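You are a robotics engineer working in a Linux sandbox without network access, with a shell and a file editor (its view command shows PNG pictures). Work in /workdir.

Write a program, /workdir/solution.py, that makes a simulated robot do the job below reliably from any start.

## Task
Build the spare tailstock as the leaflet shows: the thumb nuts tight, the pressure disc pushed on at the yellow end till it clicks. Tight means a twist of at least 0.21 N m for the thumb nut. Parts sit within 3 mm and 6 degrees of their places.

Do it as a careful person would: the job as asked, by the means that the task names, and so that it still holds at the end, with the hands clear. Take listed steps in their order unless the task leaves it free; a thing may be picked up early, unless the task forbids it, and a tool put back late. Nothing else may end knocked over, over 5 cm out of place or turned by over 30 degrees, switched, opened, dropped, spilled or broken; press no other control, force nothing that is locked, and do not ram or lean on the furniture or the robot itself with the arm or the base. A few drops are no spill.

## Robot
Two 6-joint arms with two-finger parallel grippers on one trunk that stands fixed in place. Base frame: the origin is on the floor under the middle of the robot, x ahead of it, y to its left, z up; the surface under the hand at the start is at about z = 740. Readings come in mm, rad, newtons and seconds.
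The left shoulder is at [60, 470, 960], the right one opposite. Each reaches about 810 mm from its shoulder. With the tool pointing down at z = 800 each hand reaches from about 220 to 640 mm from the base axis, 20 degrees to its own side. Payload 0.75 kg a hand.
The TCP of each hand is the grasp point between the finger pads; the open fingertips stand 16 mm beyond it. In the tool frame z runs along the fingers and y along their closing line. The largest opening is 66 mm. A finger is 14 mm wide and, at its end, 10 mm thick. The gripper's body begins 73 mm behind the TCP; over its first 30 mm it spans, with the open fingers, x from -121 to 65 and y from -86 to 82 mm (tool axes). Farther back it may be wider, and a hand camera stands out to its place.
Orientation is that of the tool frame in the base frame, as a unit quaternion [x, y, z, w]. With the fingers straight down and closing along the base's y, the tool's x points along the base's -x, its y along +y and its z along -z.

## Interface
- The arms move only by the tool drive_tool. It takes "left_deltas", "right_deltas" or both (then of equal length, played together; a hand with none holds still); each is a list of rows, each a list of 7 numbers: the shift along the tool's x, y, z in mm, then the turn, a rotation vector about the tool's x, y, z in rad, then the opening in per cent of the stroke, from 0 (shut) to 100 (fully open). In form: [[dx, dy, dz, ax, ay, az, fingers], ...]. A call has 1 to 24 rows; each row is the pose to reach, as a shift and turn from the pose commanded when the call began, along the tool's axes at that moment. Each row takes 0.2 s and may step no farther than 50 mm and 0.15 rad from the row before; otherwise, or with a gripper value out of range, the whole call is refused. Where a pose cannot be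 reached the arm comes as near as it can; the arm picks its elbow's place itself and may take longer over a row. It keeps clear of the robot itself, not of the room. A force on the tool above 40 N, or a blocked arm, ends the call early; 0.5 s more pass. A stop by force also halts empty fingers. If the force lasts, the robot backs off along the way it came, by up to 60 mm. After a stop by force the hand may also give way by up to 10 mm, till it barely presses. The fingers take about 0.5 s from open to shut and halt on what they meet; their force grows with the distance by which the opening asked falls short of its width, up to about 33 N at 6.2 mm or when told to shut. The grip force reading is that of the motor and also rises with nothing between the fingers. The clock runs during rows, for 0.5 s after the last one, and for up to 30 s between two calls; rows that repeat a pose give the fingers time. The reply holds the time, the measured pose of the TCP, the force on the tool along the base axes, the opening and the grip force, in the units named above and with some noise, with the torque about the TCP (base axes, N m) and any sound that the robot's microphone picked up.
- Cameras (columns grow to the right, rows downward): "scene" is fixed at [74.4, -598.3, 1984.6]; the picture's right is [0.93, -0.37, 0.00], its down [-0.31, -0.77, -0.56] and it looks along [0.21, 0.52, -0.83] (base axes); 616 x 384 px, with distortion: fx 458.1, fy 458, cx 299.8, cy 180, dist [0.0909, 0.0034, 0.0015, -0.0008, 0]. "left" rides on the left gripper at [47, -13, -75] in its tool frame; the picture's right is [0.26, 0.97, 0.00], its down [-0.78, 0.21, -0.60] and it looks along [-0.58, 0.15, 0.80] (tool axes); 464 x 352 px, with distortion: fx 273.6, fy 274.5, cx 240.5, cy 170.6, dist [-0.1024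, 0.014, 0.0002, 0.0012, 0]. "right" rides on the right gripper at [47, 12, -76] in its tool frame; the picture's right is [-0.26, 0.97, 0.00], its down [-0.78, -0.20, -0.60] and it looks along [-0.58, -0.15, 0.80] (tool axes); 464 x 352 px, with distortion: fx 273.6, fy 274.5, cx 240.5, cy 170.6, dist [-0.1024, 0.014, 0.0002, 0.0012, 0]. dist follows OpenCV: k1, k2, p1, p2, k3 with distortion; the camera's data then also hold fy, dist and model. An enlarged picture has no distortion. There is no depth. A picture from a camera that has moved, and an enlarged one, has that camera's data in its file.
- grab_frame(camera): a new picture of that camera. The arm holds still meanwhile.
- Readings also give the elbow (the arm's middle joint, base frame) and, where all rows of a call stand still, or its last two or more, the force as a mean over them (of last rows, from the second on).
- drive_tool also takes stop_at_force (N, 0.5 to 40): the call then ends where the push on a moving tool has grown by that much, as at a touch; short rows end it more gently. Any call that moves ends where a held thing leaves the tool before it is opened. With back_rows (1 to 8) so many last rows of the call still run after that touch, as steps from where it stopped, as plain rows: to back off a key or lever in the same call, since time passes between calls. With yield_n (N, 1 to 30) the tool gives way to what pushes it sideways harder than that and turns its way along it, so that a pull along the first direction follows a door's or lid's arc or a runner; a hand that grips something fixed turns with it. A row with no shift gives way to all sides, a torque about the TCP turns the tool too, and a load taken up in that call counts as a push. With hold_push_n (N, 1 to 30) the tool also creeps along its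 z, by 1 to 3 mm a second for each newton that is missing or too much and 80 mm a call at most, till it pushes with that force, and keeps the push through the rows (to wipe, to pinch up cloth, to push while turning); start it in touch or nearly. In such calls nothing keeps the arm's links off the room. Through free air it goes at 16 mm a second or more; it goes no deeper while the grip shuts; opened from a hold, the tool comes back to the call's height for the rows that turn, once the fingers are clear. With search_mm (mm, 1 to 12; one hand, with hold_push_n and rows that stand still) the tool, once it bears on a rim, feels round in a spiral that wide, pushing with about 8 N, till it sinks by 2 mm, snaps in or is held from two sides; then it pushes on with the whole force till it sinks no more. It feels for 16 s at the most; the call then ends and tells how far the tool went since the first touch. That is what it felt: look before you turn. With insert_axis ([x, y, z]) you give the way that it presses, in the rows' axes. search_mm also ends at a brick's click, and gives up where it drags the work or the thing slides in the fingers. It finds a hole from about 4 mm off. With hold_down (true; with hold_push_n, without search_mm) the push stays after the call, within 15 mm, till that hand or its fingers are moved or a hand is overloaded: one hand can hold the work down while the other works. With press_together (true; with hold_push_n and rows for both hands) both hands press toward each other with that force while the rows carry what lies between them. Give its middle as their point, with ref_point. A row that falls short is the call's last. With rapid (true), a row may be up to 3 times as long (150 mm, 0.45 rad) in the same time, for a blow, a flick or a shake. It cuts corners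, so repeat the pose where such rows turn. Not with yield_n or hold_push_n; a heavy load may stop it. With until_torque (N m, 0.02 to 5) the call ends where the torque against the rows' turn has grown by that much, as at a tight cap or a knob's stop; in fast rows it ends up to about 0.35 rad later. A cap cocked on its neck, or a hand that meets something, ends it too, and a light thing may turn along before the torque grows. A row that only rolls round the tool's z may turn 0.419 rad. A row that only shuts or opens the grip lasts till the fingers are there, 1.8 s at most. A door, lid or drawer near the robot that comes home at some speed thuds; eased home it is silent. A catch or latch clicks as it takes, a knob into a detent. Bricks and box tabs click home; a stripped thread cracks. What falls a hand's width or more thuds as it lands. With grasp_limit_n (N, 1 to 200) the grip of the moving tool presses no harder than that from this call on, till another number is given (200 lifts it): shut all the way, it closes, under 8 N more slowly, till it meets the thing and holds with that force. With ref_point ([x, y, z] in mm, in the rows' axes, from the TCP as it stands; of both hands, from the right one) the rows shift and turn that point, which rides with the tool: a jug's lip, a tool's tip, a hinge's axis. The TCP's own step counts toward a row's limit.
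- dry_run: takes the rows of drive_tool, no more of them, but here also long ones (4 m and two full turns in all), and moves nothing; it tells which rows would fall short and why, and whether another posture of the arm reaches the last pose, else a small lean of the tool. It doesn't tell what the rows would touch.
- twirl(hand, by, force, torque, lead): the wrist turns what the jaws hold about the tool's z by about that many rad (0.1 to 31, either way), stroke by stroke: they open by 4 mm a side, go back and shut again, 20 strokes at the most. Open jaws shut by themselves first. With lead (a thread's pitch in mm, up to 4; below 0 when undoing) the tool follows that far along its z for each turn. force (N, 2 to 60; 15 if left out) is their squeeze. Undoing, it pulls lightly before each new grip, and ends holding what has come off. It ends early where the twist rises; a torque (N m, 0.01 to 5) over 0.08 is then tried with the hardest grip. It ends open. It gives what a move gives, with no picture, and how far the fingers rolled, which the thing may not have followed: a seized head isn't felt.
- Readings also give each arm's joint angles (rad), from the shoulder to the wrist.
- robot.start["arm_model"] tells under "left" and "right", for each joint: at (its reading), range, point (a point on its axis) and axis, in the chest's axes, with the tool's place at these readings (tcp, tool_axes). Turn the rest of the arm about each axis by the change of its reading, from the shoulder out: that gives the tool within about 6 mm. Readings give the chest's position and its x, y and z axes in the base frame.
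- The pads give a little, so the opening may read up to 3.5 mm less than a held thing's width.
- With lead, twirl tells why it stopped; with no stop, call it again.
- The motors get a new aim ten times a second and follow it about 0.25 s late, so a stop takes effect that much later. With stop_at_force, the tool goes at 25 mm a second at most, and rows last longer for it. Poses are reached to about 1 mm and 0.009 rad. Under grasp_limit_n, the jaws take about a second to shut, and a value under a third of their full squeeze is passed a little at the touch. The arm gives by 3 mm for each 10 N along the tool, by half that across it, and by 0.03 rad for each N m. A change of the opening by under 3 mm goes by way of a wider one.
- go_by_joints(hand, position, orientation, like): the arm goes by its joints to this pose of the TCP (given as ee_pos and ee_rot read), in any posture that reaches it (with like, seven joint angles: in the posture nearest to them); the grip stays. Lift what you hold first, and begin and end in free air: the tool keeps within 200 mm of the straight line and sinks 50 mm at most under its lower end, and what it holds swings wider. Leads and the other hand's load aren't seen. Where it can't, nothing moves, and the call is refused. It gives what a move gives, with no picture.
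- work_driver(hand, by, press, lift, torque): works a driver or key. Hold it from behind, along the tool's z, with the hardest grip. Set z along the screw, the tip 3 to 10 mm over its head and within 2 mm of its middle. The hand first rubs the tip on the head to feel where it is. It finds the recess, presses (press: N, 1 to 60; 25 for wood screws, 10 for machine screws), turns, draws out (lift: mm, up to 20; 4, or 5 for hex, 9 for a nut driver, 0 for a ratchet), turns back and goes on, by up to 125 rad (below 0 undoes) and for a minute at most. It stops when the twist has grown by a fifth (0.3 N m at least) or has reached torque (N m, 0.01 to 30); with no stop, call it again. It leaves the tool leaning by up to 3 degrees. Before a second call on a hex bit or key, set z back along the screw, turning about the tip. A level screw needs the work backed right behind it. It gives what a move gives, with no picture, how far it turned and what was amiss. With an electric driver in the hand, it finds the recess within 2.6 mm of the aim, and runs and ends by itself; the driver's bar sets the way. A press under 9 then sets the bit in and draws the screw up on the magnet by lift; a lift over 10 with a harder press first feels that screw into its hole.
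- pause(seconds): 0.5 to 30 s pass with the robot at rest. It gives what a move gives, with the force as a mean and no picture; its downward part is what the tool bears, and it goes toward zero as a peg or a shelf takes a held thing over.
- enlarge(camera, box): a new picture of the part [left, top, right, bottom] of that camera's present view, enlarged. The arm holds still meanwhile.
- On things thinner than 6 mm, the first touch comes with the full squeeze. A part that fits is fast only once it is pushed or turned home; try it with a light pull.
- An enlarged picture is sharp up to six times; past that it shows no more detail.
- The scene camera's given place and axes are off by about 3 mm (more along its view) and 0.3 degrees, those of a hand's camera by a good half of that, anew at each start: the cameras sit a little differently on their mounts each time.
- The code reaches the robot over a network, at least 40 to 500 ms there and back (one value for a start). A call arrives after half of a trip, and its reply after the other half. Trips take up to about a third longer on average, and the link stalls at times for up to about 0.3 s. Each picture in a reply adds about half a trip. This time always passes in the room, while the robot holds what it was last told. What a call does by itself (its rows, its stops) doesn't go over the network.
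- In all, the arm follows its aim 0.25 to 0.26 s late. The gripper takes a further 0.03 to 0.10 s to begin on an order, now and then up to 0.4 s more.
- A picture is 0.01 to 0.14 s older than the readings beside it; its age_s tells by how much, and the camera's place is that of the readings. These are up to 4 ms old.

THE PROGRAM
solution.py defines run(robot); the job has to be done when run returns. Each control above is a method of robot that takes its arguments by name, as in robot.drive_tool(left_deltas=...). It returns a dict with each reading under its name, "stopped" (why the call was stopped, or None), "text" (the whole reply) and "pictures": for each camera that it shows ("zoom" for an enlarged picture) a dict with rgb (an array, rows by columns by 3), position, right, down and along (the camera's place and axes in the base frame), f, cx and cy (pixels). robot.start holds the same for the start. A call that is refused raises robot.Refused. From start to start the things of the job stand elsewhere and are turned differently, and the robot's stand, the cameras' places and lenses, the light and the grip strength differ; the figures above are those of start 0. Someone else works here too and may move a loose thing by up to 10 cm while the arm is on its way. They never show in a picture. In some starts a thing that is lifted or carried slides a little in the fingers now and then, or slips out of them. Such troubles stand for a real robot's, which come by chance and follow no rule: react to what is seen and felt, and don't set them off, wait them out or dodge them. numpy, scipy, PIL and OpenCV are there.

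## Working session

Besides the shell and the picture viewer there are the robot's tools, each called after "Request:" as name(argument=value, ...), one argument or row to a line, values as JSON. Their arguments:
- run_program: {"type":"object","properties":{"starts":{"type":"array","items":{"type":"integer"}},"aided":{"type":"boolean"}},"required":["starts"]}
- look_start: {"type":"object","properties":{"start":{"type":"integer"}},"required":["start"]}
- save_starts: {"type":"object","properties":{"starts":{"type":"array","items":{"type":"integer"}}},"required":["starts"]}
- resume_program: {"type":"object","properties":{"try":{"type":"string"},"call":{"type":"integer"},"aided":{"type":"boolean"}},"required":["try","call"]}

Start 0 reads:
clock: 0.0
left_ee_pos: [340.5, 243.2, 1052.4]
left_ee_rot: [0.001, 1.0, 0.003, -0.005]
left_wrist_force: [-1.2, 0.4, -0.6]
left_moment: [-0.04, 0.01, -0.01]
left_gripper_width: 65.9
left_finger_force: 0.0
left_joint angles: [0.679, 0.012, 0.0, 1.583, 0.0, 1.56, 0.677]
left_elbow: [109.9, 430.6, 1258.9]
right_ee_pos: [280.8, -73.5, 1055.6]
right_ee_rot: [-0.001, 1.0, -0.007, -0.003]
right_wrist_force: [0.8, 0.5, -0.5]
right_moment: [0.02, -0.03, 0.01]
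right_gripper_width: 66.1
right_finger_force: 0.1
right_joint angles: [1.063, 0.351, 0.0, 1.105, 0.0, 1.7, 1.061]
right_elbow: [135.2, -328.4, 1223.1]
chest position: [-0.4, 0.3, 959.9]
chest axes: [[1.0, -0.0002, 0.0], [0.0002, 1.0, 0.0], [0.0, 0.0, 1.0]]
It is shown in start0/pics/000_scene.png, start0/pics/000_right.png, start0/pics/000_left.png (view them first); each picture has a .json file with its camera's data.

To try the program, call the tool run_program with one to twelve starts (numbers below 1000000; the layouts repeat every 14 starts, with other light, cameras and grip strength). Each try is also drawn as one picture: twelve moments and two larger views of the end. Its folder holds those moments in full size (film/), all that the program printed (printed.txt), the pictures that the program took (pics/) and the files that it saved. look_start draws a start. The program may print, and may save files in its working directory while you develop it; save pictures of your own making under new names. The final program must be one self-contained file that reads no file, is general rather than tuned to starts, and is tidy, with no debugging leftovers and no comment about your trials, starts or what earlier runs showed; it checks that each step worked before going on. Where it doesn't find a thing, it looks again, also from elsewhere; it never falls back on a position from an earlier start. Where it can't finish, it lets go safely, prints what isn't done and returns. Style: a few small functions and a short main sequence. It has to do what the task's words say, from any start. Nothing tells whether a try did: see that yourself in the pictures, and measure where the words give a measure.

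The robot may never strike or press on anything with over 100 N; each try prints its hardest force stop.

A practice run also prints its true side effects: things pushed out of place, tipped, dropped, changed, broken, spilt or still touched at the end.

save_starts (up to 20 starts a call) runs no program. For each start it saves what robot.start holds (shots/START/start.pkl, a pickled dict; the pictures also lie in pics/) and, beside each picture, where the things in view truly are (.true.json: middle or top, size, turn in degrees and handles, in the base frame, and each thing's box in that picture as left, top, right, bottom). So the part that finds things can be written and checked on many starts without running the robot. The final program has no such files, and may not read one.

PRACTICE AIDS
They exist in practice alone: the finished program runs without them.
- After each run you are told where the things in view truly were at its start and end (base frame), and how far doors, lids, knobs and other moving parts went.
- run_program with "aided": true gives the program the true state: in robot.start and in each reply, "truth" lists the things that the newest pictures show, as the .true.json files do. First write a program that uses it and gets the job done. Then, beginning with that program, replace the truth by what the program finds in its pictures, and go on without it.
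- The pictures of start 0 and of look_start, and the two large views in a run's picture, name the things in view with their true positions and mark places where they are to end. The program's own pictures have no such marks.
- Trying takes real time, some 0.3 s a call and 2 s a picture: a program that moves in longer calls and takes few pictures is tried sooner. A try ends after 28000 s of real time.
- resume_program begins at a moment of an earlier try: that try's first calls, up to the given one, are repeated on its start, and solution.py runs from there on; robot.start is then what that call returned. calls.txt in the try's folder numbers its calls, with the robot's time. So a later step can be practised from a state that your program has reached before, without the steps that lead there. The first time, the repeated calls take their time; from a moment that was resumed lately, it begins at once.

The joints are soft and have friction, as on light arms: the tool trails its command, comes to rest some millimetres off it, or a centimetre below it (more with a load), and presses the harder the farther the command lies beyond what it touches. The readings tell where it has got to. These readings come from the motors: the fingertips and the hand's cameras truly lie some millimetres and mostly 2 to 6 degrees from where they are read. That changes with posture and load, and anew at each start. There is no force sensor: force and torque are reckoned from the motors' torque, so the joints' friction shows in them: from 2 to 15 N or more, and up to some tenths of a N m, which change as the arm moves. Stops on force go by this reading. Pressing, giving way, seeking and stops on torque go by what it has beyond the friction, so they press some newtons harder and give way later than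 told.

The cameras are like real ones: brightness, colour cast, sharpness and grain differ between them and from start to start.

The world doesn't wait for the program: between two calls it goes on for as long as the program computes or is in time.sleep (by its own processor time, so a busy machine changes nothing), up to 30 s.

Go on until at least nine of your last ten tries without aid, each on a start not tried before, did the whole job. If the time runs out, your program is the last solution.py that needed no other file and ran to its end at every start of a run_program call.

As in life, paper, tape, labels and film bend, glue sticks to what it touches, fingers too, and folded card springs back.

```bash
cd /workdir; ls -laR . | head -50; cat start0/pics/*.json; nproc; free -g; python3 --version
```

```text
.:
total 16
drwxr-xr-x  4 agent agent 4096 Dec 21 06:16 .
drwxr-xr-x 22 root  root  4096 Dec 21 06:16 ..
drwxr-xr-x  2 agent agent 4096 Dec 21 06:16 pics
drwxr-xr-x  3 agent agent 4096 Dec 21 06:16 start0

./pics:
total 8
drwxr-xr-x 2 agent agent 4096 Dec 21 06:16 .
drwxr-xr-x 4 agent agent 4096 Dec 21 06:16 ..

./start0:
total 12
drwxr-xr-x 3 agent agent 4096 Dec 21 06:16 .
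drwxr-xr-x 4 agent agent 4096 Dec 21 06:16 ..
drwxr-xr-x 2 agent agent 4096 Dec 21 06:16 pics

./start0/pics:
total 704
drwxr-xr-x 2 agent agent   4096 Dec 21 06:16 .
drwxr-xr-x 3 agent agent   4096 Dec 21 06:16 ..
-rw-r--r-- 1 agent agent    273 Jan  1  1970 000_left.json
-rw-r--r-- 1 agent agent 207187 Jan  1  1970 000_left.png
-rw-r--r-- 1 agent agent    273 Jan  1  1970 000_right.json
-rw-r--r-- 1 agent agent 190550 Jan  1  1970 000_right.png
-rw-r--r-- 1 agent agent    274 Jan  1  1970 000_scene.json
-rw-r--r-- 1 agent agent 297610 Jan  1  1970 000_scene.png
{"position": [294.2, 230.8, 1130.5], "right": [-0.2575, 0.9662, 0.0115], "down": [0.7807, 0.2011, 0.5917], "along": [0.5693, 0.1614, -0.8061], "f": 273.6, "cx": 240.5, "cy": 170.6, "fy": 274.5, "dist": [-0.1024, 0.014, 0.0002, 0.0012, 0], "model": "radial", "age_s": 0.042}{"position": [233.8, -59.4, 1130.7], "right": [0.2547, 0.9669, -0.013], "down": [0.7795, -0.1973, 0.5944], "along": [0.5722, -0.1615, -0.804], "f": 273.6, "cx": 240.5, "cy": 170.6, "fy": 274.5, "dist": [-0.1024, 0.014, 0.0002, 0.0012, 0], "model": "radial", "age_s": 0.044}{"position": [74.4, -598.3, 1984.6], "right": [0.9282, -0.3721, 0.0], "down": [-0.3091, -0.7711, -0.5567], "along": [0.2071, 0.5167, -0.8307], "f": 458.1, "cx": 299.8, "cy": 180.0, "fy": 458.0, "dist": [0.0909, 0.0034, 0.0015, -0.0008, 0], "model": "radial", "age_s": 0.104}2
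               total        used        free      shared  buff/cache   available
Mem:               3           0           3           0           0           3
Swap:              0           0           0
Python 3.13.15
```

View /workdir/start0/pics/000_scene.png

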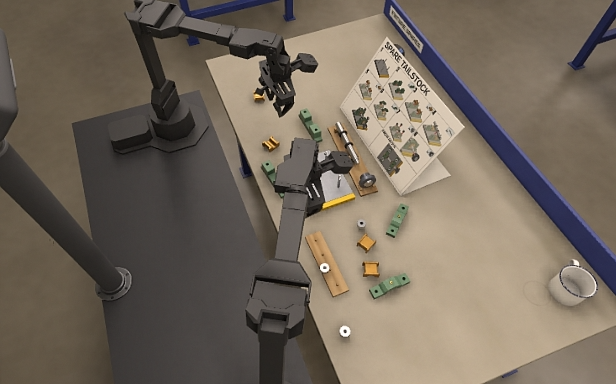

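View /workdir/start0/pics/000_right.png

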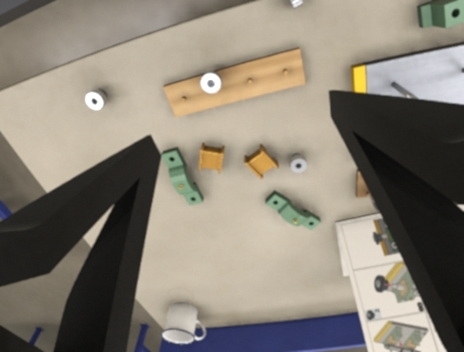

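View /workdir/start0/pics/000_left.png

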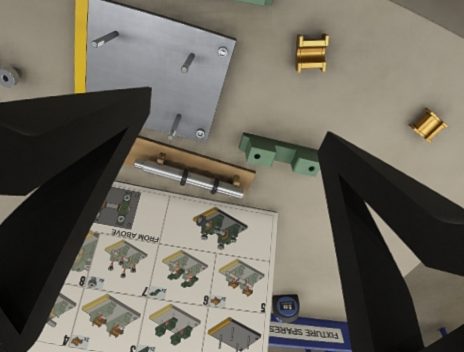

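Request:
look_start(
  start=0,
)

```text
clock: 0.0
left_ee_pos: [340.5, 243.2, 1052.4]
left_ee_rot: [0.001, 1.0, 0.003, -0.005]
left_wrist_force: [-1.2, 0.4, -0.6]
left_moment: [-0.04, 0.01, -0.01]
left_gripper_width: 65.9
left_finger_force: 0.0
left_joint angles: [0.679, 0.012, 0.0, 1.583, 0.0, 1.56, 0.677]
left_elbow: [109.9, 430.6, 1258.9]
right_ee_pos: [280.8, -73.5, 1055.6]
right_ee_rot: [-0.001, 1.0, -0.007, -0.003]
right_wrist_force: [0.8, 0.5, -0.5]
right_moment: [0.02, -0.03, 0.01]
right_gripper_width: 66.1
right_finger_force: 0.1
right_joint angles: [1.063, 0.351, 0.0, 1.105, 0.0, 1.7, 1.061]
right_elbow: [135.2, -328.4, 1223.1]
chest position: [-0.4, 0.3, 959.9]
chest axes: [[1.0, -0.0002, 0.0], [0.0002, 1.0, 0.0], [0.0, 0.0, 1.0]]
pictures: runs/001_start0/pics/000_scene.png, runs/001_start0/pics/000_right.png, runs/001_start0/pics/000_left.png
```

Request:
save_starts(
  starts=[0,1,2,3,4,5,6,7,8,9,10,11,12,13],
)

```text
shots/0: start.pkl, 
shots/1: start.pkl, 
shots/2: start.pkl, 
shots/3: start.pkl, pics/000_scene.true.json, pics/000_right.true.json, pics/000_left.true.json
shots/4: start.pkl, 
shots/5: start.pkl, pics/000_scene.true.json, pics/000_right.true.json, pics/000_left.true.json
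shots/6: start.pkl, 
shots/7: start.pkl, pics/000_scene.true.json, pics/000_right.true.json, pics/000_left.true.json
shots/8: start.pkl, 
shots/9: start.pkl, 
shots/10: start.pkl, pics/000_scene.true.json, pics/000_right.true.json, pics/000_left.true.json
shots/11: start.pkl, 
shots/12: start.pkl, 
shots/13: start.pkl, 
```

```bash
cd /workdir; find shots runs -type f | head -120; cat shots/3/pics/000_scene.true.json; echo; cat shots/3/pics/000_left.true.json; echo; python3 -c "
import pickle
d=pickle.load(open('shots/0/start.pkl','rb'))
for k,v in d.items():
    if k!='pictures': print(k, v)
for k,v in d['pictures'].items():
    print(k,{a:(b if a!='rgb' else b.shape) for a,b in v.items()})
"
```

```text
shots/3/start.pkl
shots/3/pics/000_scene.png
shots/3/pics/000_left.json
shots/3/pics/000_left.png
shots/3/pics/000_scene.json
shots/3/pics/000_scene.true.json
shots/3/pics/000_right.true.json
shots/3/pics/000_right.png
shots/3/pics/000_left.true.json
shots/3/pics/000_right.json
shots/8/start.pkl
shots/8/pics/000_scene.png
shots/8/pics/000_left.json
shots/8/pics/000_left.png
shots/8/pics/000_scene.json
shots/8/pics/000_right.png
shots/8/pics/000_right.json
shots/5/start.pkl
shots/5/pics/000_scene.png
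shots/5/pics/000_left.json
shots/5/pics/000_left.png
shots/5/pics/000_scene.json
shots/5/pics/000_scene.true.json
shots/5/pics/000_right.true.json
shots/5/pics/000_right.png
shots/5/pics/000_left.true.json
shots/5/pics/000_right.json
shots/9/start.pkl
shots/9/pics/000_scene.png
shots/9/pics/000_left.json
shots/9/pics/000_left.png
shots/9/pics/000_scene.json
shots/9/pics/000_right.png
shots/9/pics/000_right.json
shots/2/start.pkl
shots/2/pics/000_scene.png
shots/2/pics/000_left.json
shots/2/pics/000_left.png
shots/2/pics/000_scene.json
shots/2/pics/000_right.png
shots/2/pics/000_right.json
shots/11/start.pkl
shots/11/pics/000_scene.png
shots/11/pics/000_left.json
shots/11/pics/000_left.png
shots/11/pics/000_scene.json
shots/11/pics/000_right.png
shots/11/pics/000_right.json
shots/13/start.pkl
shots/13/pics/000_scene.png
shots/13/pics/000_left.json
shots/13/pics/000_left.png
shots/13/pics/000_scene.json
shots/13/pics/000_right.png
shots/13/pics/000_right.json
shots/6/start.pkl
shots/6/pics/000_scene.png
shots/6/pics/000_left.json
shots/6/pics/000_left.png
shots/6/pics/000_scene.json
shots/6/pics/000_right.png
shots/6/pics/000_right.json
shots/7/start.pkl
shots/7/pics/000_scene.png
shots/7/pics/000_left.json
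shots/7/pics/000_left.png
shots/7/pics/000_scene.json
shots/7/pics/000_scene.true.json
shots/7/pics/000_right.true.json
shots/7/pics/000_right.png
shots/7/pics/000_left.true.json
shots/7/pics/000_right.json
shots/0/start.pkl
shots/0/pics/000_scene.png
shots/0/pics/000_left.json
shots/0/pics/000_left.png
shots/0/pics/000_scene.json
shots/0/pics/000_right.png
shots/0/pics/000_right.json
shots/10/start.pkl
shots/10/pics/000_scene.png
shots/10/pics/000_left.json
shots/10/pics/000_left.png
shots/10/pics/000_scene.json
shots/10/pics/000_scene.true.json
shots/10/pics/000_right.true.json
shots/10/pics/000_right.png
shots/10/pics/000_left.true.json
shots/10/pics/000_right.json
shots/12/start.pkl
shots/12/pics/000_scene.png
shots/12/pics/000_left.json
shots/12/pics/000_left.png
shots/12/pics/000_scene.json
shots/12/pics/000_right.png
shots/12/pics/000_right.json
shots/4/start.pkl
shots/4/pics/000_scene.png
shots/4/pics/000_left.json
shots/4/pics/000_left.png
shots/4/pics/000_scene.json
shots/4/pics/000_right.png
shots/4/pics/000_right.json
shots/1/start.pkl
shots/1/pics/000_scene.png
shots/1/pics/000_left.json
shots/1/pics/000_left.png
shots/1/pics/000_scene.json
shots/1/pics/000_right.png
shots/1/pics/000_right.json
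runs/001_start0/pics/000_scene.png
runs/001_start0/pics/000_left.json
runs/001_start0/pics/000_left.png
runs/001_start0/pics/000_scene.json
runs/001_start0/pics/000_right.png
runs/001_start0/pics/000_right.json
{"time_s": 0.0, "things": [{"name": "bearing half", "centre": [520.0, 502.0, 750.0], "size": [37.0, 46.0, 21.0], "yaw": -89.0, "tilt": 0, "foot_top_z": [740.0, 761.0], "box": [174, 230, 192, 248]}, {"name": "bearing half", "centre": [432.0, -196.0, 750.0], "size": [37.0, 46.0, 21.0], "yaw": -113.0, "tilt": 180, "foot_top_z": [740.0, 761.0], "box": [357, 156, 371, 170]}, {"name": "bearing block", "centre": [341.0, 340.0, 761.0], "size": [28.0, 140.0, 42.0], "yaw": 132.0, "tilt": 0, "foot_top_z": [740.0, 782.0], "box": [234, 239, 279, 261]}, {"name": "bearing cap", "centre": [540.0, -206.0, 759.0], "size": [28.0, 116.0, 38.0], "yaw": -150.0, "tilt": 0, "foot_top_z": [740.0, 778.0], "box": [339, 135, 354, 159]}, {"name": "bearing half", "centre": [452.0, 393.0, 750.0], "size": [37.0, 46.0, 21.0], "yaw": -50.0, "tilt": 0, "foot_top_z": [740.0, 761.0], "box": [214, 229, 232, 244]}, {"name": "bearing half", "centre": [629.0, -196.0, 750.0], "size": [37.0, 46.0, 21.0], "yaw": -85.0, "tilt": 180, "foot_top_z": [740.0, 761.0], "box": [323, 128, 338, 141]}, {"name": "bearing block", "centre": [415.0, 509.0, 761.0], "size": [28.0, 140.0, 42.0], "yaw": 168.0, "tilt": 0, "foot_top_z": [740.0, 782.0], "box": [174, 247, 220, 275]}, {"name": "bearing cap", "centre": [550.0, -45.0, 759.0], "size": [28.0, 116.0, 38.0], "yaw": 66.0, "tilt": 0, "foot_top_z": [740.0, 778.0], "box": [305, 150, 319, 176]}, {"name": "steel spindle", "centre": [601.0, 240.0, 773.0], "size": [30.0, 30.0, 184.0], "yaw": 176.0, "tilt": 90, "foot_top_z": [757.0, 789.0], "box": [213, 172, 260, 197]}, {"name":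 "thumb nut", "centre": [428.0, -101.0, 753.0], "size": [28.0, 27.0, 27.0], "yaw": 127.0, "tilt": 180, "foot_top_z": [740.0, 767.0], "box": [341, 170, 349, 180]}, {"name": "thumb nut", "centre": [324.0, -181.0, 762.0], "size": [28.0, 27.0, 27.0], "yaw": -85.0, "tilt": 0, "foot_top_z": [749.0, 776.0], "box": [378, 175, 386, 184]}, {"name": "thumb nut", "centre": [320.0, -239.0, 762.0], "size": [28.0, 27.0, 27.0], "yaw": -15.0, "tilt": 0, "foot_top_z": [749.0, 776.0], "box": [390, 168, 399, 177]}, {"name": "thumb nut", "centre": [362.0, -327.0, 753.0], "size": [28.0, 27.0, 27.0], "yaw": 148.0, "tilt": 0, "foot_top_z": [740.0, 767.0], "box": [400, 153, 408, 162]}, {"name": "pressure disc", "centre": [589.0, 79.0, 777.0], "size": [56.0, 56.0, 35.0], "yaw": 178.0, "tilt": 90, "foot_top_z": [748.0, 806.0], "box": [279, 159, 285, 172]}, {"name": "nut board", "centre": [333.0, -180.0, 748.0], "size": [200.0, 50.0, 17.0], "yaw": -91.0, "tilt": 0, "foot_top_z": [740.0, 757.0], "box": [353, 166, 405, 200]}, {"name": "spindle rest", "centre": [597.0, 196.0, 755.0], "size": [300.0, 60.0, 31.0], "yaw": -94.0, "tilt": 0, "foot_top_z": [740.0, 771.0], "box": [208, 166, 291, 208]}]}
{"time_s": 0.0, "things": [{"name": "bearing half", "centre": [520.0, 502.0, 750.0], "size": [37.0, 46.0, 21.0], "yaw": -89.0, "tilt": 0, "foot_top_z": [740.0, 761.0], "box": [365, 200, 374, 212]}, {"name": "bearing half", "centre": [432.0, -196.0, 750.0], "size": [37.0, 46.0, 21.0], "yaw": -113.0, "tilt": 180, "foot_top_z": [740.0, 761.0]}, {"name": "bearing block", "centre": [341.0, 340.0, 761.0], "size": [28.0, 140.0, 42.0], "yaw": 132.0, "tilt": 0, "foot_top_z": [740.0, 782.0], "box": [297, 1, 357, 115]}, {"name": "bearing cap", "centre": [540.0, -206.0, 759.0], "size": [28.0, 116.0, 38.0], "yaw": -150.0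, "tilt": 0, "foot_top_z": [740.0, 778.0]}, {"name": "bearing half", "centre": [452.0, 393.0, 750.0], "size": [37.0, 46.0, 21.0], "yaw": -50.0, "tilt": 0, "foot_top_z": [740.0, 761.0], "box": [310, 127, 339, 167]}, {"name": "bearing half", "centre": [629.0, -196.0, 750.0], "size": [37.0, 46.0, 21.0], "yaw": -85.0, "tilt": 180, "foot_top_z": [740.0, 761.0]}, {"name": "bearing block", "centre": [415.0, 509.0, 761.0], "size": [28.0, 140.0, 42.0], "yaw": 168.0, "tilt": 0, "foot_top_z": [740.0, 782.0], "box": [364, 115, 448, 181]}, {"name": "bearing cap", "centre": [550.0, -45.0, 759.0], "size": [28.0, 116.0, 38.0], "yaw": 66.0, "tilt": 0, "foot_top_z": [740.0, 778.0], "box": [37, 91, 54, 98]}, {"name": "steel spindle", "centre": [601.0, 240.0, 773.0], "size": [30.0, 30.0, 184.0], "yaw": 176.0, "tilt": 90, "foot_top_z": [757.0, 789.0], "box": [148, 184, 258, 227]}, {"name": "thumb nut", "centre": [428.0, -101.0, 753.0], "size": [28.0, 27.0, 27.0], "yaw": 127.0, "tilt": 180, "foot_top_z": [740.0, 767.0], "box": [-6, 24, 9, 48]}, {"name": "thumb nut", "centre": [324.0, -181.0, 762.0], "size": [28.0, 27.0, 27.0], "yaw": -85.0, "tilt": 0, "foot_top_z": [749.0, 776.0]}, {"name": "thumb nut", "centre": [320.0, -239.0, 762.0], "size": [28.0, 27.0, 27.0], "yaw": -15.0, "tilt": 0, "foot_top_z": [749.0, 776.0]}, {"name": "thumb nut", "centre": [362.0, -327.0, 753.0], "size": [28.0, 27.0, 27.0], "yaw": 148.0, "tilt": 0, "foot_top_z": [740.0, 767.0]}, {"name": "pressure disc", "centre": [589.0, 79.0, 777.0], "size": [56.0, 56.0, 35.0], "yaw": 178.0, "tilt": 90, "foot_top_z": [748.0, 806.0]}, {"name": "nut board", "centre": [333.0, -180.0, 748.0], "size": [200.0, 50.0, 17.0], "yaw": -91.0, "tilt": 0, "foot_top_z": [740.0, 757.0]}, {"name": "spindle rest", "centre": [597.0, 196.0, 755.0],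 "size": [300.0, 60.0, 31.0], "yaw": -94.0, "tilt": 0, "foot_top_z": [740.0, 771.0], "box": [119, 153, 270, 224]}]}
stopped None
text clock: 0.0
left_ee_pos: [340.5, 243.2, 1052.4]
left_ee_rot: [0.001, 1.0, 0.003, -0.005]
left_wrist_force: [-1.2, 0.4, -0.6]
left_moment: [-0.04, 0.01, -0.01]
left_gripper_width: 65.9
left_finger_force: 0.0
left_joint angles: [0.679, 0.012, 0.0, 1.583, 0.0, 1.56, 0.677]
left_elbow: [109.9, 430.6, 1258.9]
right_ee_pos: [280.8, -73.5, 1055.6]
right_ee_rot: [-0.001, 1.0, -0.007, -0.003]
right_wrist_force: [0.8, 0.5, -0.5]
right_moment: [0.02, -0.03, 0.01]
right_gripper_width: 66.1
right_finger_force: 0.1
right_joint angles: [1.063, 0.351, 0.0, 1.105, 0.0, 1.7, 1.061]
right_elbow: [135.2, -328.4, 1223.1]
chest position: [-0.4, 0.3, 959.9]
chest axes: [[1.0, -0.0002, 0.0], [0.0002, 1.0, 0.0], [0.0, 0.0, 1.0]]
clock 0.0
left_ee_pos [340.5, 243.2, 1052.4]
left_ee_rot [0.001, 1.0, 0.003, -0.005]
left_wrist_force [-1.2, 0.4, -0.6]
left_moment [-0.04, 0.01, -0.01]
left_gripper_width 65.9
left_finger_force 0.0
left_joint angles [0.679, 0.012, 0.0, 1.583, 0.0, 1.56, 0.677]
left_elbow [109.9, 430.6, 1258.9]
right_ee_pos [280.8, -73.5, 1055.6]
right_ee_rot [-0.001, 1.0, -0.007, -0.003]
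right_wrist_force [0.8, 0.5, -0.5]
right_moment [0.02, -0.03, 0.01]
right_gripper_width 66.1
right_finger_force 0.1
right_joint angles [1.063, 0.351, 0.0, 1.105, 0.0, 1.7, 1.061]
right_elbow [135.2, -328.4, 1223.1]
chest position [-0.4, 0.3, 959.9]
chest axes [[1.0, -0.0002, 0.0], [0.0002, 1.0, 0.0], [0.0, 0.0, 1.0]]
scene {'position': array([  74.4, -598.3, 1984.6]), 'right': array([ 0.9282, -0.3721,  0.    ]), 'down': array([-0.3091, -0.7711, -0.5567]), 'along': array([ 0.2071,  0.5167, -0.8307]), 'f': 458.1, 'cx': 299.8, 'cy': 180.0, 'fy': 458.0, 'dist': array([ 0.0909,  0.0034,  0.0015, -0.0008,  0.    ]), 'model': 'radial', 'age_s': 0.104, 'rgb': (384, 616, 3)}
right {'position': array([ 233.8,  -59.4, 1130.7]), 'right': array([ 0.2547,  0.9669, -0.013 ]), 'down': array([ 0.7795, -0.1973,  0.5944]), 'along': array([ 0.5722, -0.1615, -0.804 ]), 'f': 273.6, 'cx': 240.5, 'cy': 170.6, 'fy': 274.5, 'dist': array([-0.1024,  0.014 ,  0.0002,  0.0012,  0.    ]), 'model': 'radial', 'age_s': 0.044, 'rgb': (352, 464, 3)}
left {'position': array([ 294.2,  230.8, 1130.5]), 'right': array([-0.2575,  0.9662,  0.0115]), 'down': array([0.7807, 0.2011, 0.5917]), 'along': array([ 0.5693,  0.1614, -0.8061]), 'f': 273.6, 'cx': 240.5, 'cy': 170.6, 'fy': 274.5, 'dist': array([-0.1024,  0.014 ,  0.0002,  0.0012,  0.    ]), 'model': 'radial', 'age_s': 0.042, 'rgb': (352, 464, 3)}
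```

View /workdir/runs/001_start0/pics/000_scene.png

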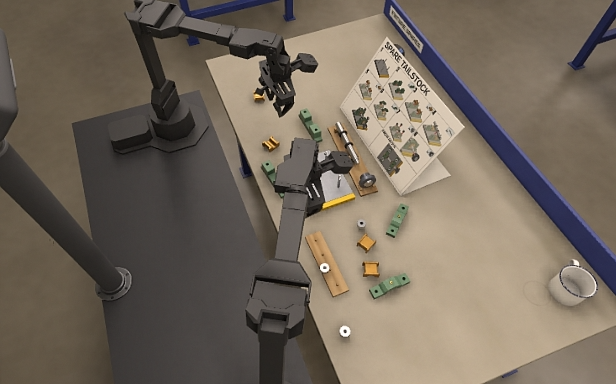

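```bash
cd /workdir; mkdir -p tmp; python3 -c "
from PIL import Image, ImageDraw
ims=[Image.open(f'shots/{i}/pics/000_scene.png').convert('RGB') for i in range(14)]
print([im.size for im in ims])
for part,(a,b) in enumerate([(0,6),(6,12),(12,14)]):
    W=Image.new('RGB',(640*2,400*3))
    for k,i in enumerate(range(a,b)):
        im=ims[i].copy(); ImageDraw.Draw(im).text((5,5),str(i),fill=(255,255,0))
        W.paste(im,((k%2)*640,(k//2)*400))
    W.save(f'tmp/sheet{part}.png')
"
python3 -c "
import pickle
for i in range(14):
    d=pickle.load(open(f'shots/{i}/start.pkl','rb'))
    print(i,list(d.keys()) if i in(0,3) else '', d['left_ee_pos'],d['right_ee_pos'],d['chest position'])
    for k,v in d['pictures'].items():
        print('   ',k,v['position'],v['along'],v['f'],v['cx'],v['cy'],v['dist'],v['rgb'].shape)
"

```

```text
[(616, 384), (616, 384), (616, 384), (616, 384), (616, 384), (616, 384), (616, 384), (616, 384), (616, 384), (616, 384), (616, 384), (616, 384), (616, 384), (616, 384)]
0 ['stopped', 'text', 'clock', 'left_ee_pos', 'left_ee_rot', 'left_wrist_force', 'left_moment', 'left_gripper_width', 'left_finger_force', 'left_joint angles', 'left_elbow', 'right_ee_pos', 'right_ee_rot', 'right_wrist_force', 'right_moment', 'right_gripper_width', 'right_finger_force', 'right_joint angles', 'right_elbow', 'chest position', 'chest axes', 'pictures'] [340.5, 243.2, 1052.4] [280.8, -73.5, 1055.6] [-0.4, 0.3, 959.9]
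    scene [  74.4 -598.3 1984.6] [ 0.2071  0.5167 -0.8307] 458.1 299.8 180.0 [ 0.0909  0.0034  0.0015 -0.0008  0.    ] (384, 616, 3)
    right [ 233.8  -59.4 1130.7] [ 0.5722 -0.1615 -0.804 ] 273.6 240.5 170.6 [-0.1024  0.014   0.0002  0.0012  0.    ] (352, 464, 3)
    left [ 294.2  230.8 1130.5] [ 0.5693  0.1614 -0.8061] 273.6 240.5 170.6 [-0.1024  0.014   0.0002  0.0012  0.    ] (352, 464, 3)
1  [346.8, 70.6, 984.2] [312.2, -172.0, 1074.1] [-0.5, 0.4, 959.8]
    scene [ 179.8  868.5 1518.9] [ 0.2067 -0.7257 -0.6562] 403.1 299.8 180.0 [ 0.0909  0.0034  0.0015 -0.0008  0.    ] (384, 616, 3)
    right [ 263.6 -157.6 1149.2] [ 0.5719 -0.1602 -0.8045] 273.6 240.5 170.6 [-0.1024  0.014   0.0002  0.0012  0.    ] (352, 464, 3)
    left [ 300.7   55.3 1061. ] [ 0.5705  0.1622 -0.8051] 273.6 240.5 170.6 [-0.1024  0.014   0.0002  0.0012  0.    ] (352, 464, 3)
2  [332.3, 120.9, 1052.0] [336.6, -108.9, 983.4] [-0.6, 0.6, 960.5]
    scene [ 261.9 -806.4 1526.1] [ 0.1451  0.7012 -0.698 ] 378.0 299.8 180.0 [ 0.0909  0.0034  0.0015 -0.0008  0.    ] (384, 616, 3)
    right [ 289.8  -95.1 1060.2] [ 0.5706 -0.162  -0.8051] 273.6 240.5 170.6 [-0.1024  0.014   0.0002  0.0012  0.    ] (352, 464, 3)
    left [ 287.4  107.4 1130.3] [ 0.5703  0.1585 -0.806 ] 273.6 240.5 170.6 [-0.1024  0.014   0.0002  0.0012  0.    ] (352, 464, 3)
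3 ['stopped', 'text', 'clock', 'left_ee_pos', 'left_ee_rot', 'left_wrist_force', 'left_moment', 'left_gripper_width', 'left_finger_force', 'left_joint angles', 'left_elbow', 'right_ee_pos', 'right_ee_rot', 'right_wrist_force', 'right_moment', 'right_gripper_width', 'right_finger_force', 'right_joint angles', 'right_elbow', 'chest position', 'chest axes', 'pictures'] [347.4, 234.7, 1033.8] [282.8, -63.2, 1045.8] [0.6, 0.3, 960.0]
    scene [-536.7  821.3 2141.9] [ 0.5483 -0.4089 -0.7295] 535.3 299.8 180.0 [ 0.0909  0.0034  0.0015 -0.0008  0.    ] (384, 616, 3)
    right [ 236.1  -50.9 1121.5] [ 0.5699 -0.1627 -0.8054] 273.6 240.5 170.6 [-0.1024  0.014   0.0002  0.0012  0.    ] (352, 464, 3)
    left [ 299.2  220.2 1111.2] [ 0.5727  0.1556 -0.8049] 273.6 240.5 170.6 [-0.1024  0.014   0.0002  0.0012  0.    ] (352, 464, 3)
4  [404.1, 421.7, 1023.6] [410.0, -558.9, 972.6] [0.4, -0.8, 959.3]
    scene [ -11.2 -539.2 1763.8] [ 0.3136  0.5645 -0.7636] 505.2 299.8 180.0 [ 0.0909  0.0034  0.0015 -0.0008  0.    ] (384, 616, 3)
    right [ 366.1 -547.9 1048.4] [ 0.5471 -0.1473 -0.824 ] 273.6 240.5 170.6 [-0.1024  0.014   0.0002  0.0012  0.    ] (352, 464, 3)
    left [ 357.5  409.4 1101.8] [ 0.5691  0.1524 -0.808 ] 273.6 240.5 170.6 [-0.1024  0.014   0.0002  0.0012  0.    ] (352, 464, 3)
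5  [329.5, 259.2, 1084.6] [348.9, -61.2, 1021.3] [-0.1, -0.0, 959.7]
    scene [ -92.   917.9 1892.2] [ 0.314  -0.5482 -0.7752] 535.3 299.8 180.0 [ 0.0909  0.0034  0.0015 -0.0008  0.    ] (384, 616, 3)
    right [ 302.4  -49.2 1095.6] [ 0.5698 -0.1617 -0.8057] 273.6 240.5 170.6 [-0.1024  0.014   0.0002  0.0012  0.    ] (352, 464, 3)
    left [ 282.5  245.4 1162.7] [ 0.5698  0.1566 -0.8068] 273.6 240.5 170.6 [-0.1024  0.014   0.0002  0.0012  0.    ] (352, 464, 3)
6  [366.0, 204.2, 1028.2] [337.1, -108.7, 985.2] [0.5, 0.3, 958.7]
    scene [ 262.9  908.5 1461. ] [ 0.155  -0.7024 -0.6948] 403.8 299.8 180.0 [ 0.0909  0.0034  0.0015 -0.0008  0.    ] (384, 616, 3)
    right [ 290.4  -94.6 1059.7] [ 0.5722 -0.1609 -0.8042] 273.6 240.5 170.6 [-0.1024  0.014   0.0002  0.0012  0.    ] (352, 464, 3)
    left [ 318.9  192.3 1104.1] [ 0.5718  0.1585 -0.8049] 273.6 240.5 170.6 [-0.1024  0.014   0.0002  0.0012  0.    ] (352, 464, 3)
7  [367.9, 200.2, 1022.8] [274.2, -95.2, 1067.4] [0.3, -0.6, 961.3]
    scene [   8.1 -674.7 1928.2] [ 0.2988  0.574  -0.7624] 535.3 299.8 180.0 [ 0.0909  0.0034  0.0015 -0.0008  0.    ] (384, 616, 3)
    right [ 226.9  -80.4 1141.4] [ 0.5705 -0.1614 -0.8053] 273.6 240.5 170.6 [-0.1024  0.014   0.0002  0.0012  0.    ] (352, 464, 3)
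    left [ 321.9  188.  1099.9] [ 0.5713  0.1584 -0.8053] 273.6 240.5 170.6 [-0.1024  0.014   0.0002  0.0012  0.    ] (352, 464, 3)
8  [367.2, 339.6, 1047.5] [287.4, -32.3, 1051.4] [0.2, 1.0, 960.2]
    scene [-7.4200e+01  3.0000e-01  2.1164e+03] [ 0.2949  0.0844 -0.9518] 531.1 299.8 180.0 [ 0.0909  0.0034  0.0015 -0.0008  0.    ] (384, 616, 3)
    right [ 242.2  -19.3 1127.1] [ 0.5738 -0.1629 -0.8026] 273.6 240.5 170.6 [-0.1024  0.014   0.0002  0.0012  0.    ] (352, 464, 3)
    left [ 320.8  327.  1123.8] [ 0.5703  0.1557 -0.8066] 273.6 240.5 170.6 [-0.1024  0.014   0.0002  0.0012  0.    ] (352, 464, 3)
9  [340.0, 99.2, 1040.0] [298.0, -192.9, 1087.5] [-0.2, 0.1, 959.3]
    scene [ 115.3  180.8 1801.9] [ 0.3198 -0.1275 -0.9389] 432.3 299.8 180.0 [ 0.0909  0.0034  0.0015 -0.0008  0.    ] (384, 616, 3)
    right [ 251.1 -180.7 1163.3] [ 0.5715 -0.1588 -0.8052] 273.6 240.5 170.6 [-0.1024  0.014   0.0002  0.0012  0.    ] (352, 464, 3)
    left [ 293.    86.7 1117.6] [ 0.5697  0.1598 -0.8061] 273.6 240.5 170.6 [-0.1024  0.014   0.0002  0.0012  0.    ] (352, 464, 3)
10  [277.5, 84.9, 1070.0] [307.1, -174.7, 1061.0] [0.2, 0.3, 960.1]
    scene [ 149.4  776.1 1537.5] [ 0.2896 -0.6234 -0.7263] 473.1 299.8 180.0 [ 0.0909  0.0034  0.0015 -0.0008  0.    ] (384, 616, 3)
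    right [ 260.7 -163.7 1137.3] [ 0.5703 -0.1562 -0.8065] 273.6 240.5 170.6 [-0.1024  0.014   0.0002  0.0012  0.    ] (352, 464, 3)
    left [ 230.6   72.1 1146.1] [ 0.5719  0.1628 -0.804 ] 273.6 240.5 170.6 [-0.1024  0.014   0.0002  0.0012  0.    ] (352, 464, 3)
11  [295.1, 196.2, 1112.3] [336.5, -109.1, 1013.0] [-0.4, 0.0, 959.8]
    scene [ 189.9 -995.  2249.9] [ 0.1667  0.5703 -0.8043] 535.3 299.8 180.0 [ 0.0909  0.0034  0.0015 -0.0008  0.    ] (384, 616, 3)
    right [ 291.5  -97.1 1088. ] [ 0.5715 -0.1612 -0.8047] 273.6 240.5 170.6 [-0.1024  0.014   0.0002  0.0012  0.    ] (352, 464, 3)
    left [ 249.8  184.3 1189.1] [ 0.5721  0.1603 -0.8044] 273.6 240.5 170.6 [-0.1024  0.014   0.0002  0.0012  0.    ] (352, 464, 3)
12  [381.7, 297.7, 1032.5] [353.7, -4.8, 982.3] [0.4, 0.9, 959.3]
    scene [  -8.3 -538.1 1949.2] [ 0.2989  0.5002 -0.8126] 535.3 299.8 180.0 [ 0.0909  0.0034  0.0015 -0.0008  0.    ] (384, 616, 3)
    right [ 308.1    8.  1057. ] [ 0.5708 -0.1648 -0.8044] 273.6 240.5 170.6 [-0.1024  0.014   0.0002  0.0012  0.    ] (352, 464, 3)
    left [ 335.3  285.  1110.9] [ 0.5672  0.156  -0.8086] 273.6 240.5 170.6 [-0.1024  0.014   0.0002  0.0012  0.    ] (352, 464, 3)
13  [322.6, 147.8, 1034.1] [332.1, -119.4, 986.1] [-0.2, 0.0, 960.1]
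    scene [ -414.5 -1000.2  2130.1] [ 0.4098  0.5598 -0.7202] 535.3 299.8 180.0 [ 0.0909  0.0034  0.0015 -0.0008  0.    ] (384, 616, 3)
    right [ 286.  -107.  1059.5] [ 0.5702 -0.1589 -0.8059] 273.6 240.5 170.6 [-0.1024  0.014   0.0002  0.0012  0.    ] (352, 464, 3)
    left [ 275.5  134.6 1111.9] [ 0.5712  0.1577 -0.8054] 273.6 240.5 170.6 [-0.1024  0.014   0.0002  0.0012  0.    ] (352, 464, 3)
```

View /workdir/tmp/sheet0.png

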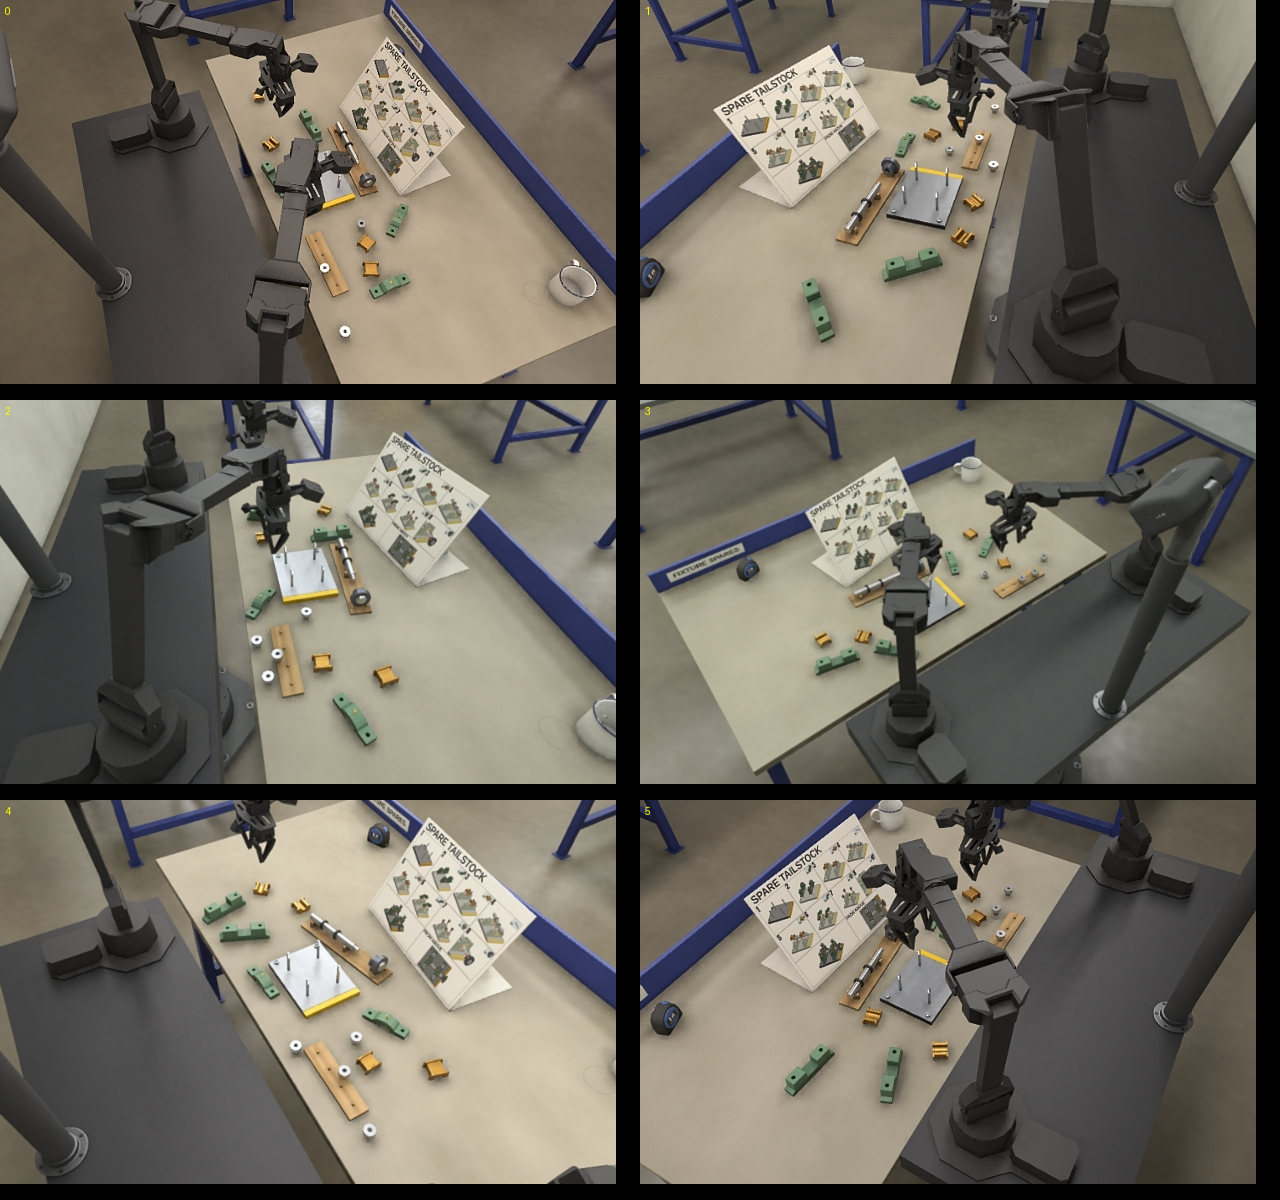

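View /workdir/tmp/sheet1.png

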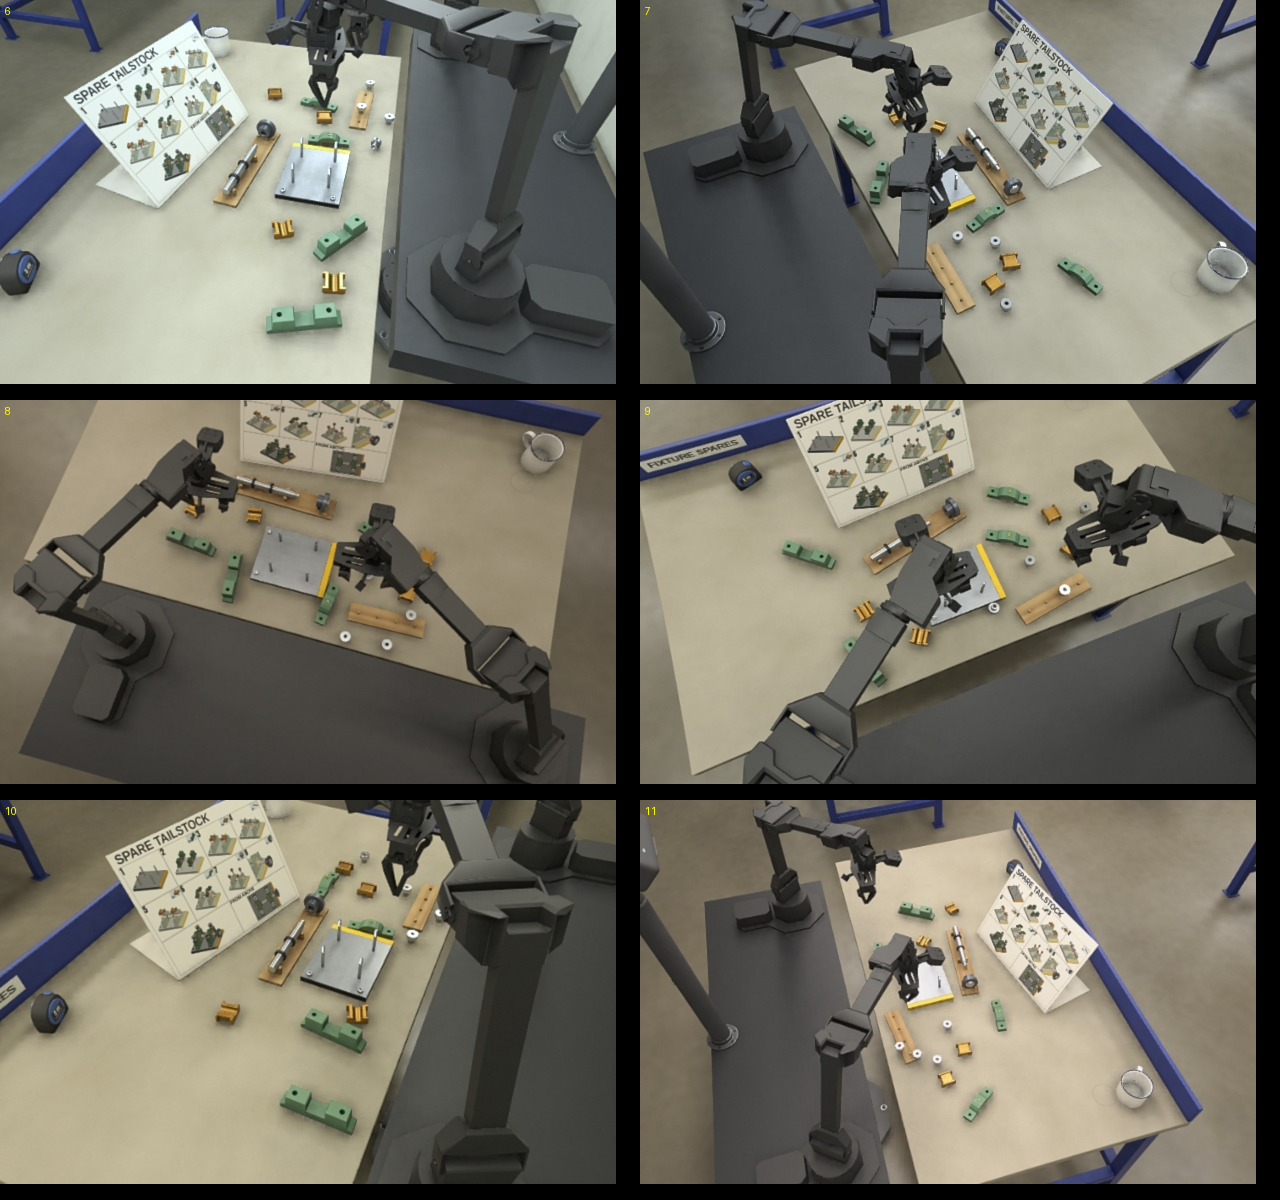

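View /workdir/tmp/sheet2.png

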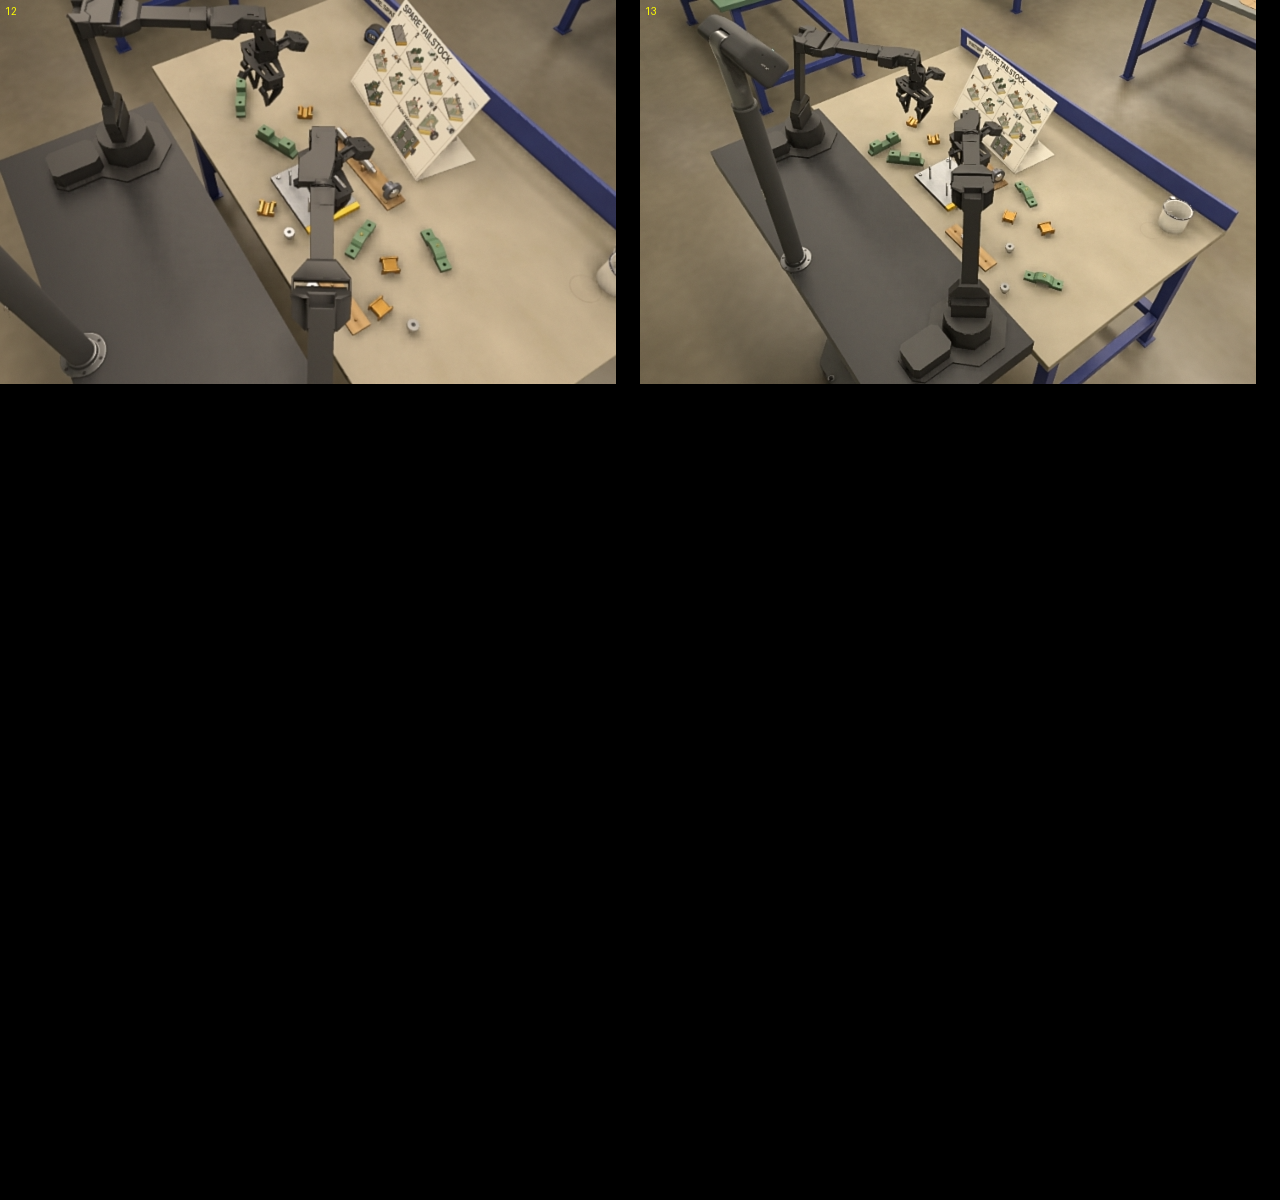

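```bash
cd /workdir; cat > solution.py <<'EOF'
import numpy as np, pickle, time
from PIL import Image
from scipy.spatial.transform import Rotation as Rot

def project(p, X):
    d = np.asarray(X, float) - p['position']
    z = d @ p['along']
    return np.array([p['cx'] + p['f'] * (d @ p['right']) / z, p['cy'] + p['f'] * (d @ p['down']) / z])

def run(robot):
    s = robot.start
    print(s.keys())
    print(s.get('arm_model'))
    print(s.get('truth'))
    print(dir(robot))
    sc = s['pictures']['scene']
    # leaflet tiles from the scene camera
    for box in ([360, 10, 540, 215], [380, 20, 480, 95], [440,70,540,145], [365,70,465,145],[400,120,500,210],
                [250,130,400,230],[280,220,400,310]):
        r = robot.enlarge(camera='scene', box=box)
        print({k: (v if k != 'rgb' else v.shape) for k, v in r['pictures']['zoom'].items()})
    print(r.keys()); print(r['text'])
    r = robot.drive_tool(left_deltas=[[0, -20, 0, 0, 0, 0, 100]])
    print(r.keys(), r['pictures'].keys()); print(r['text'])
    r = robot.dry_run(left_deltas=[[0, -400, 200, 0, 0, 0, 100],[-400, -400, 200, 0, 0, 0, 100]])
    print(r.keys()); print(r['text'])
    r = robot.pause(seconds=1)
    print(r.keys()); print(r['text'])
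EOF
```

```text
(no output)
```

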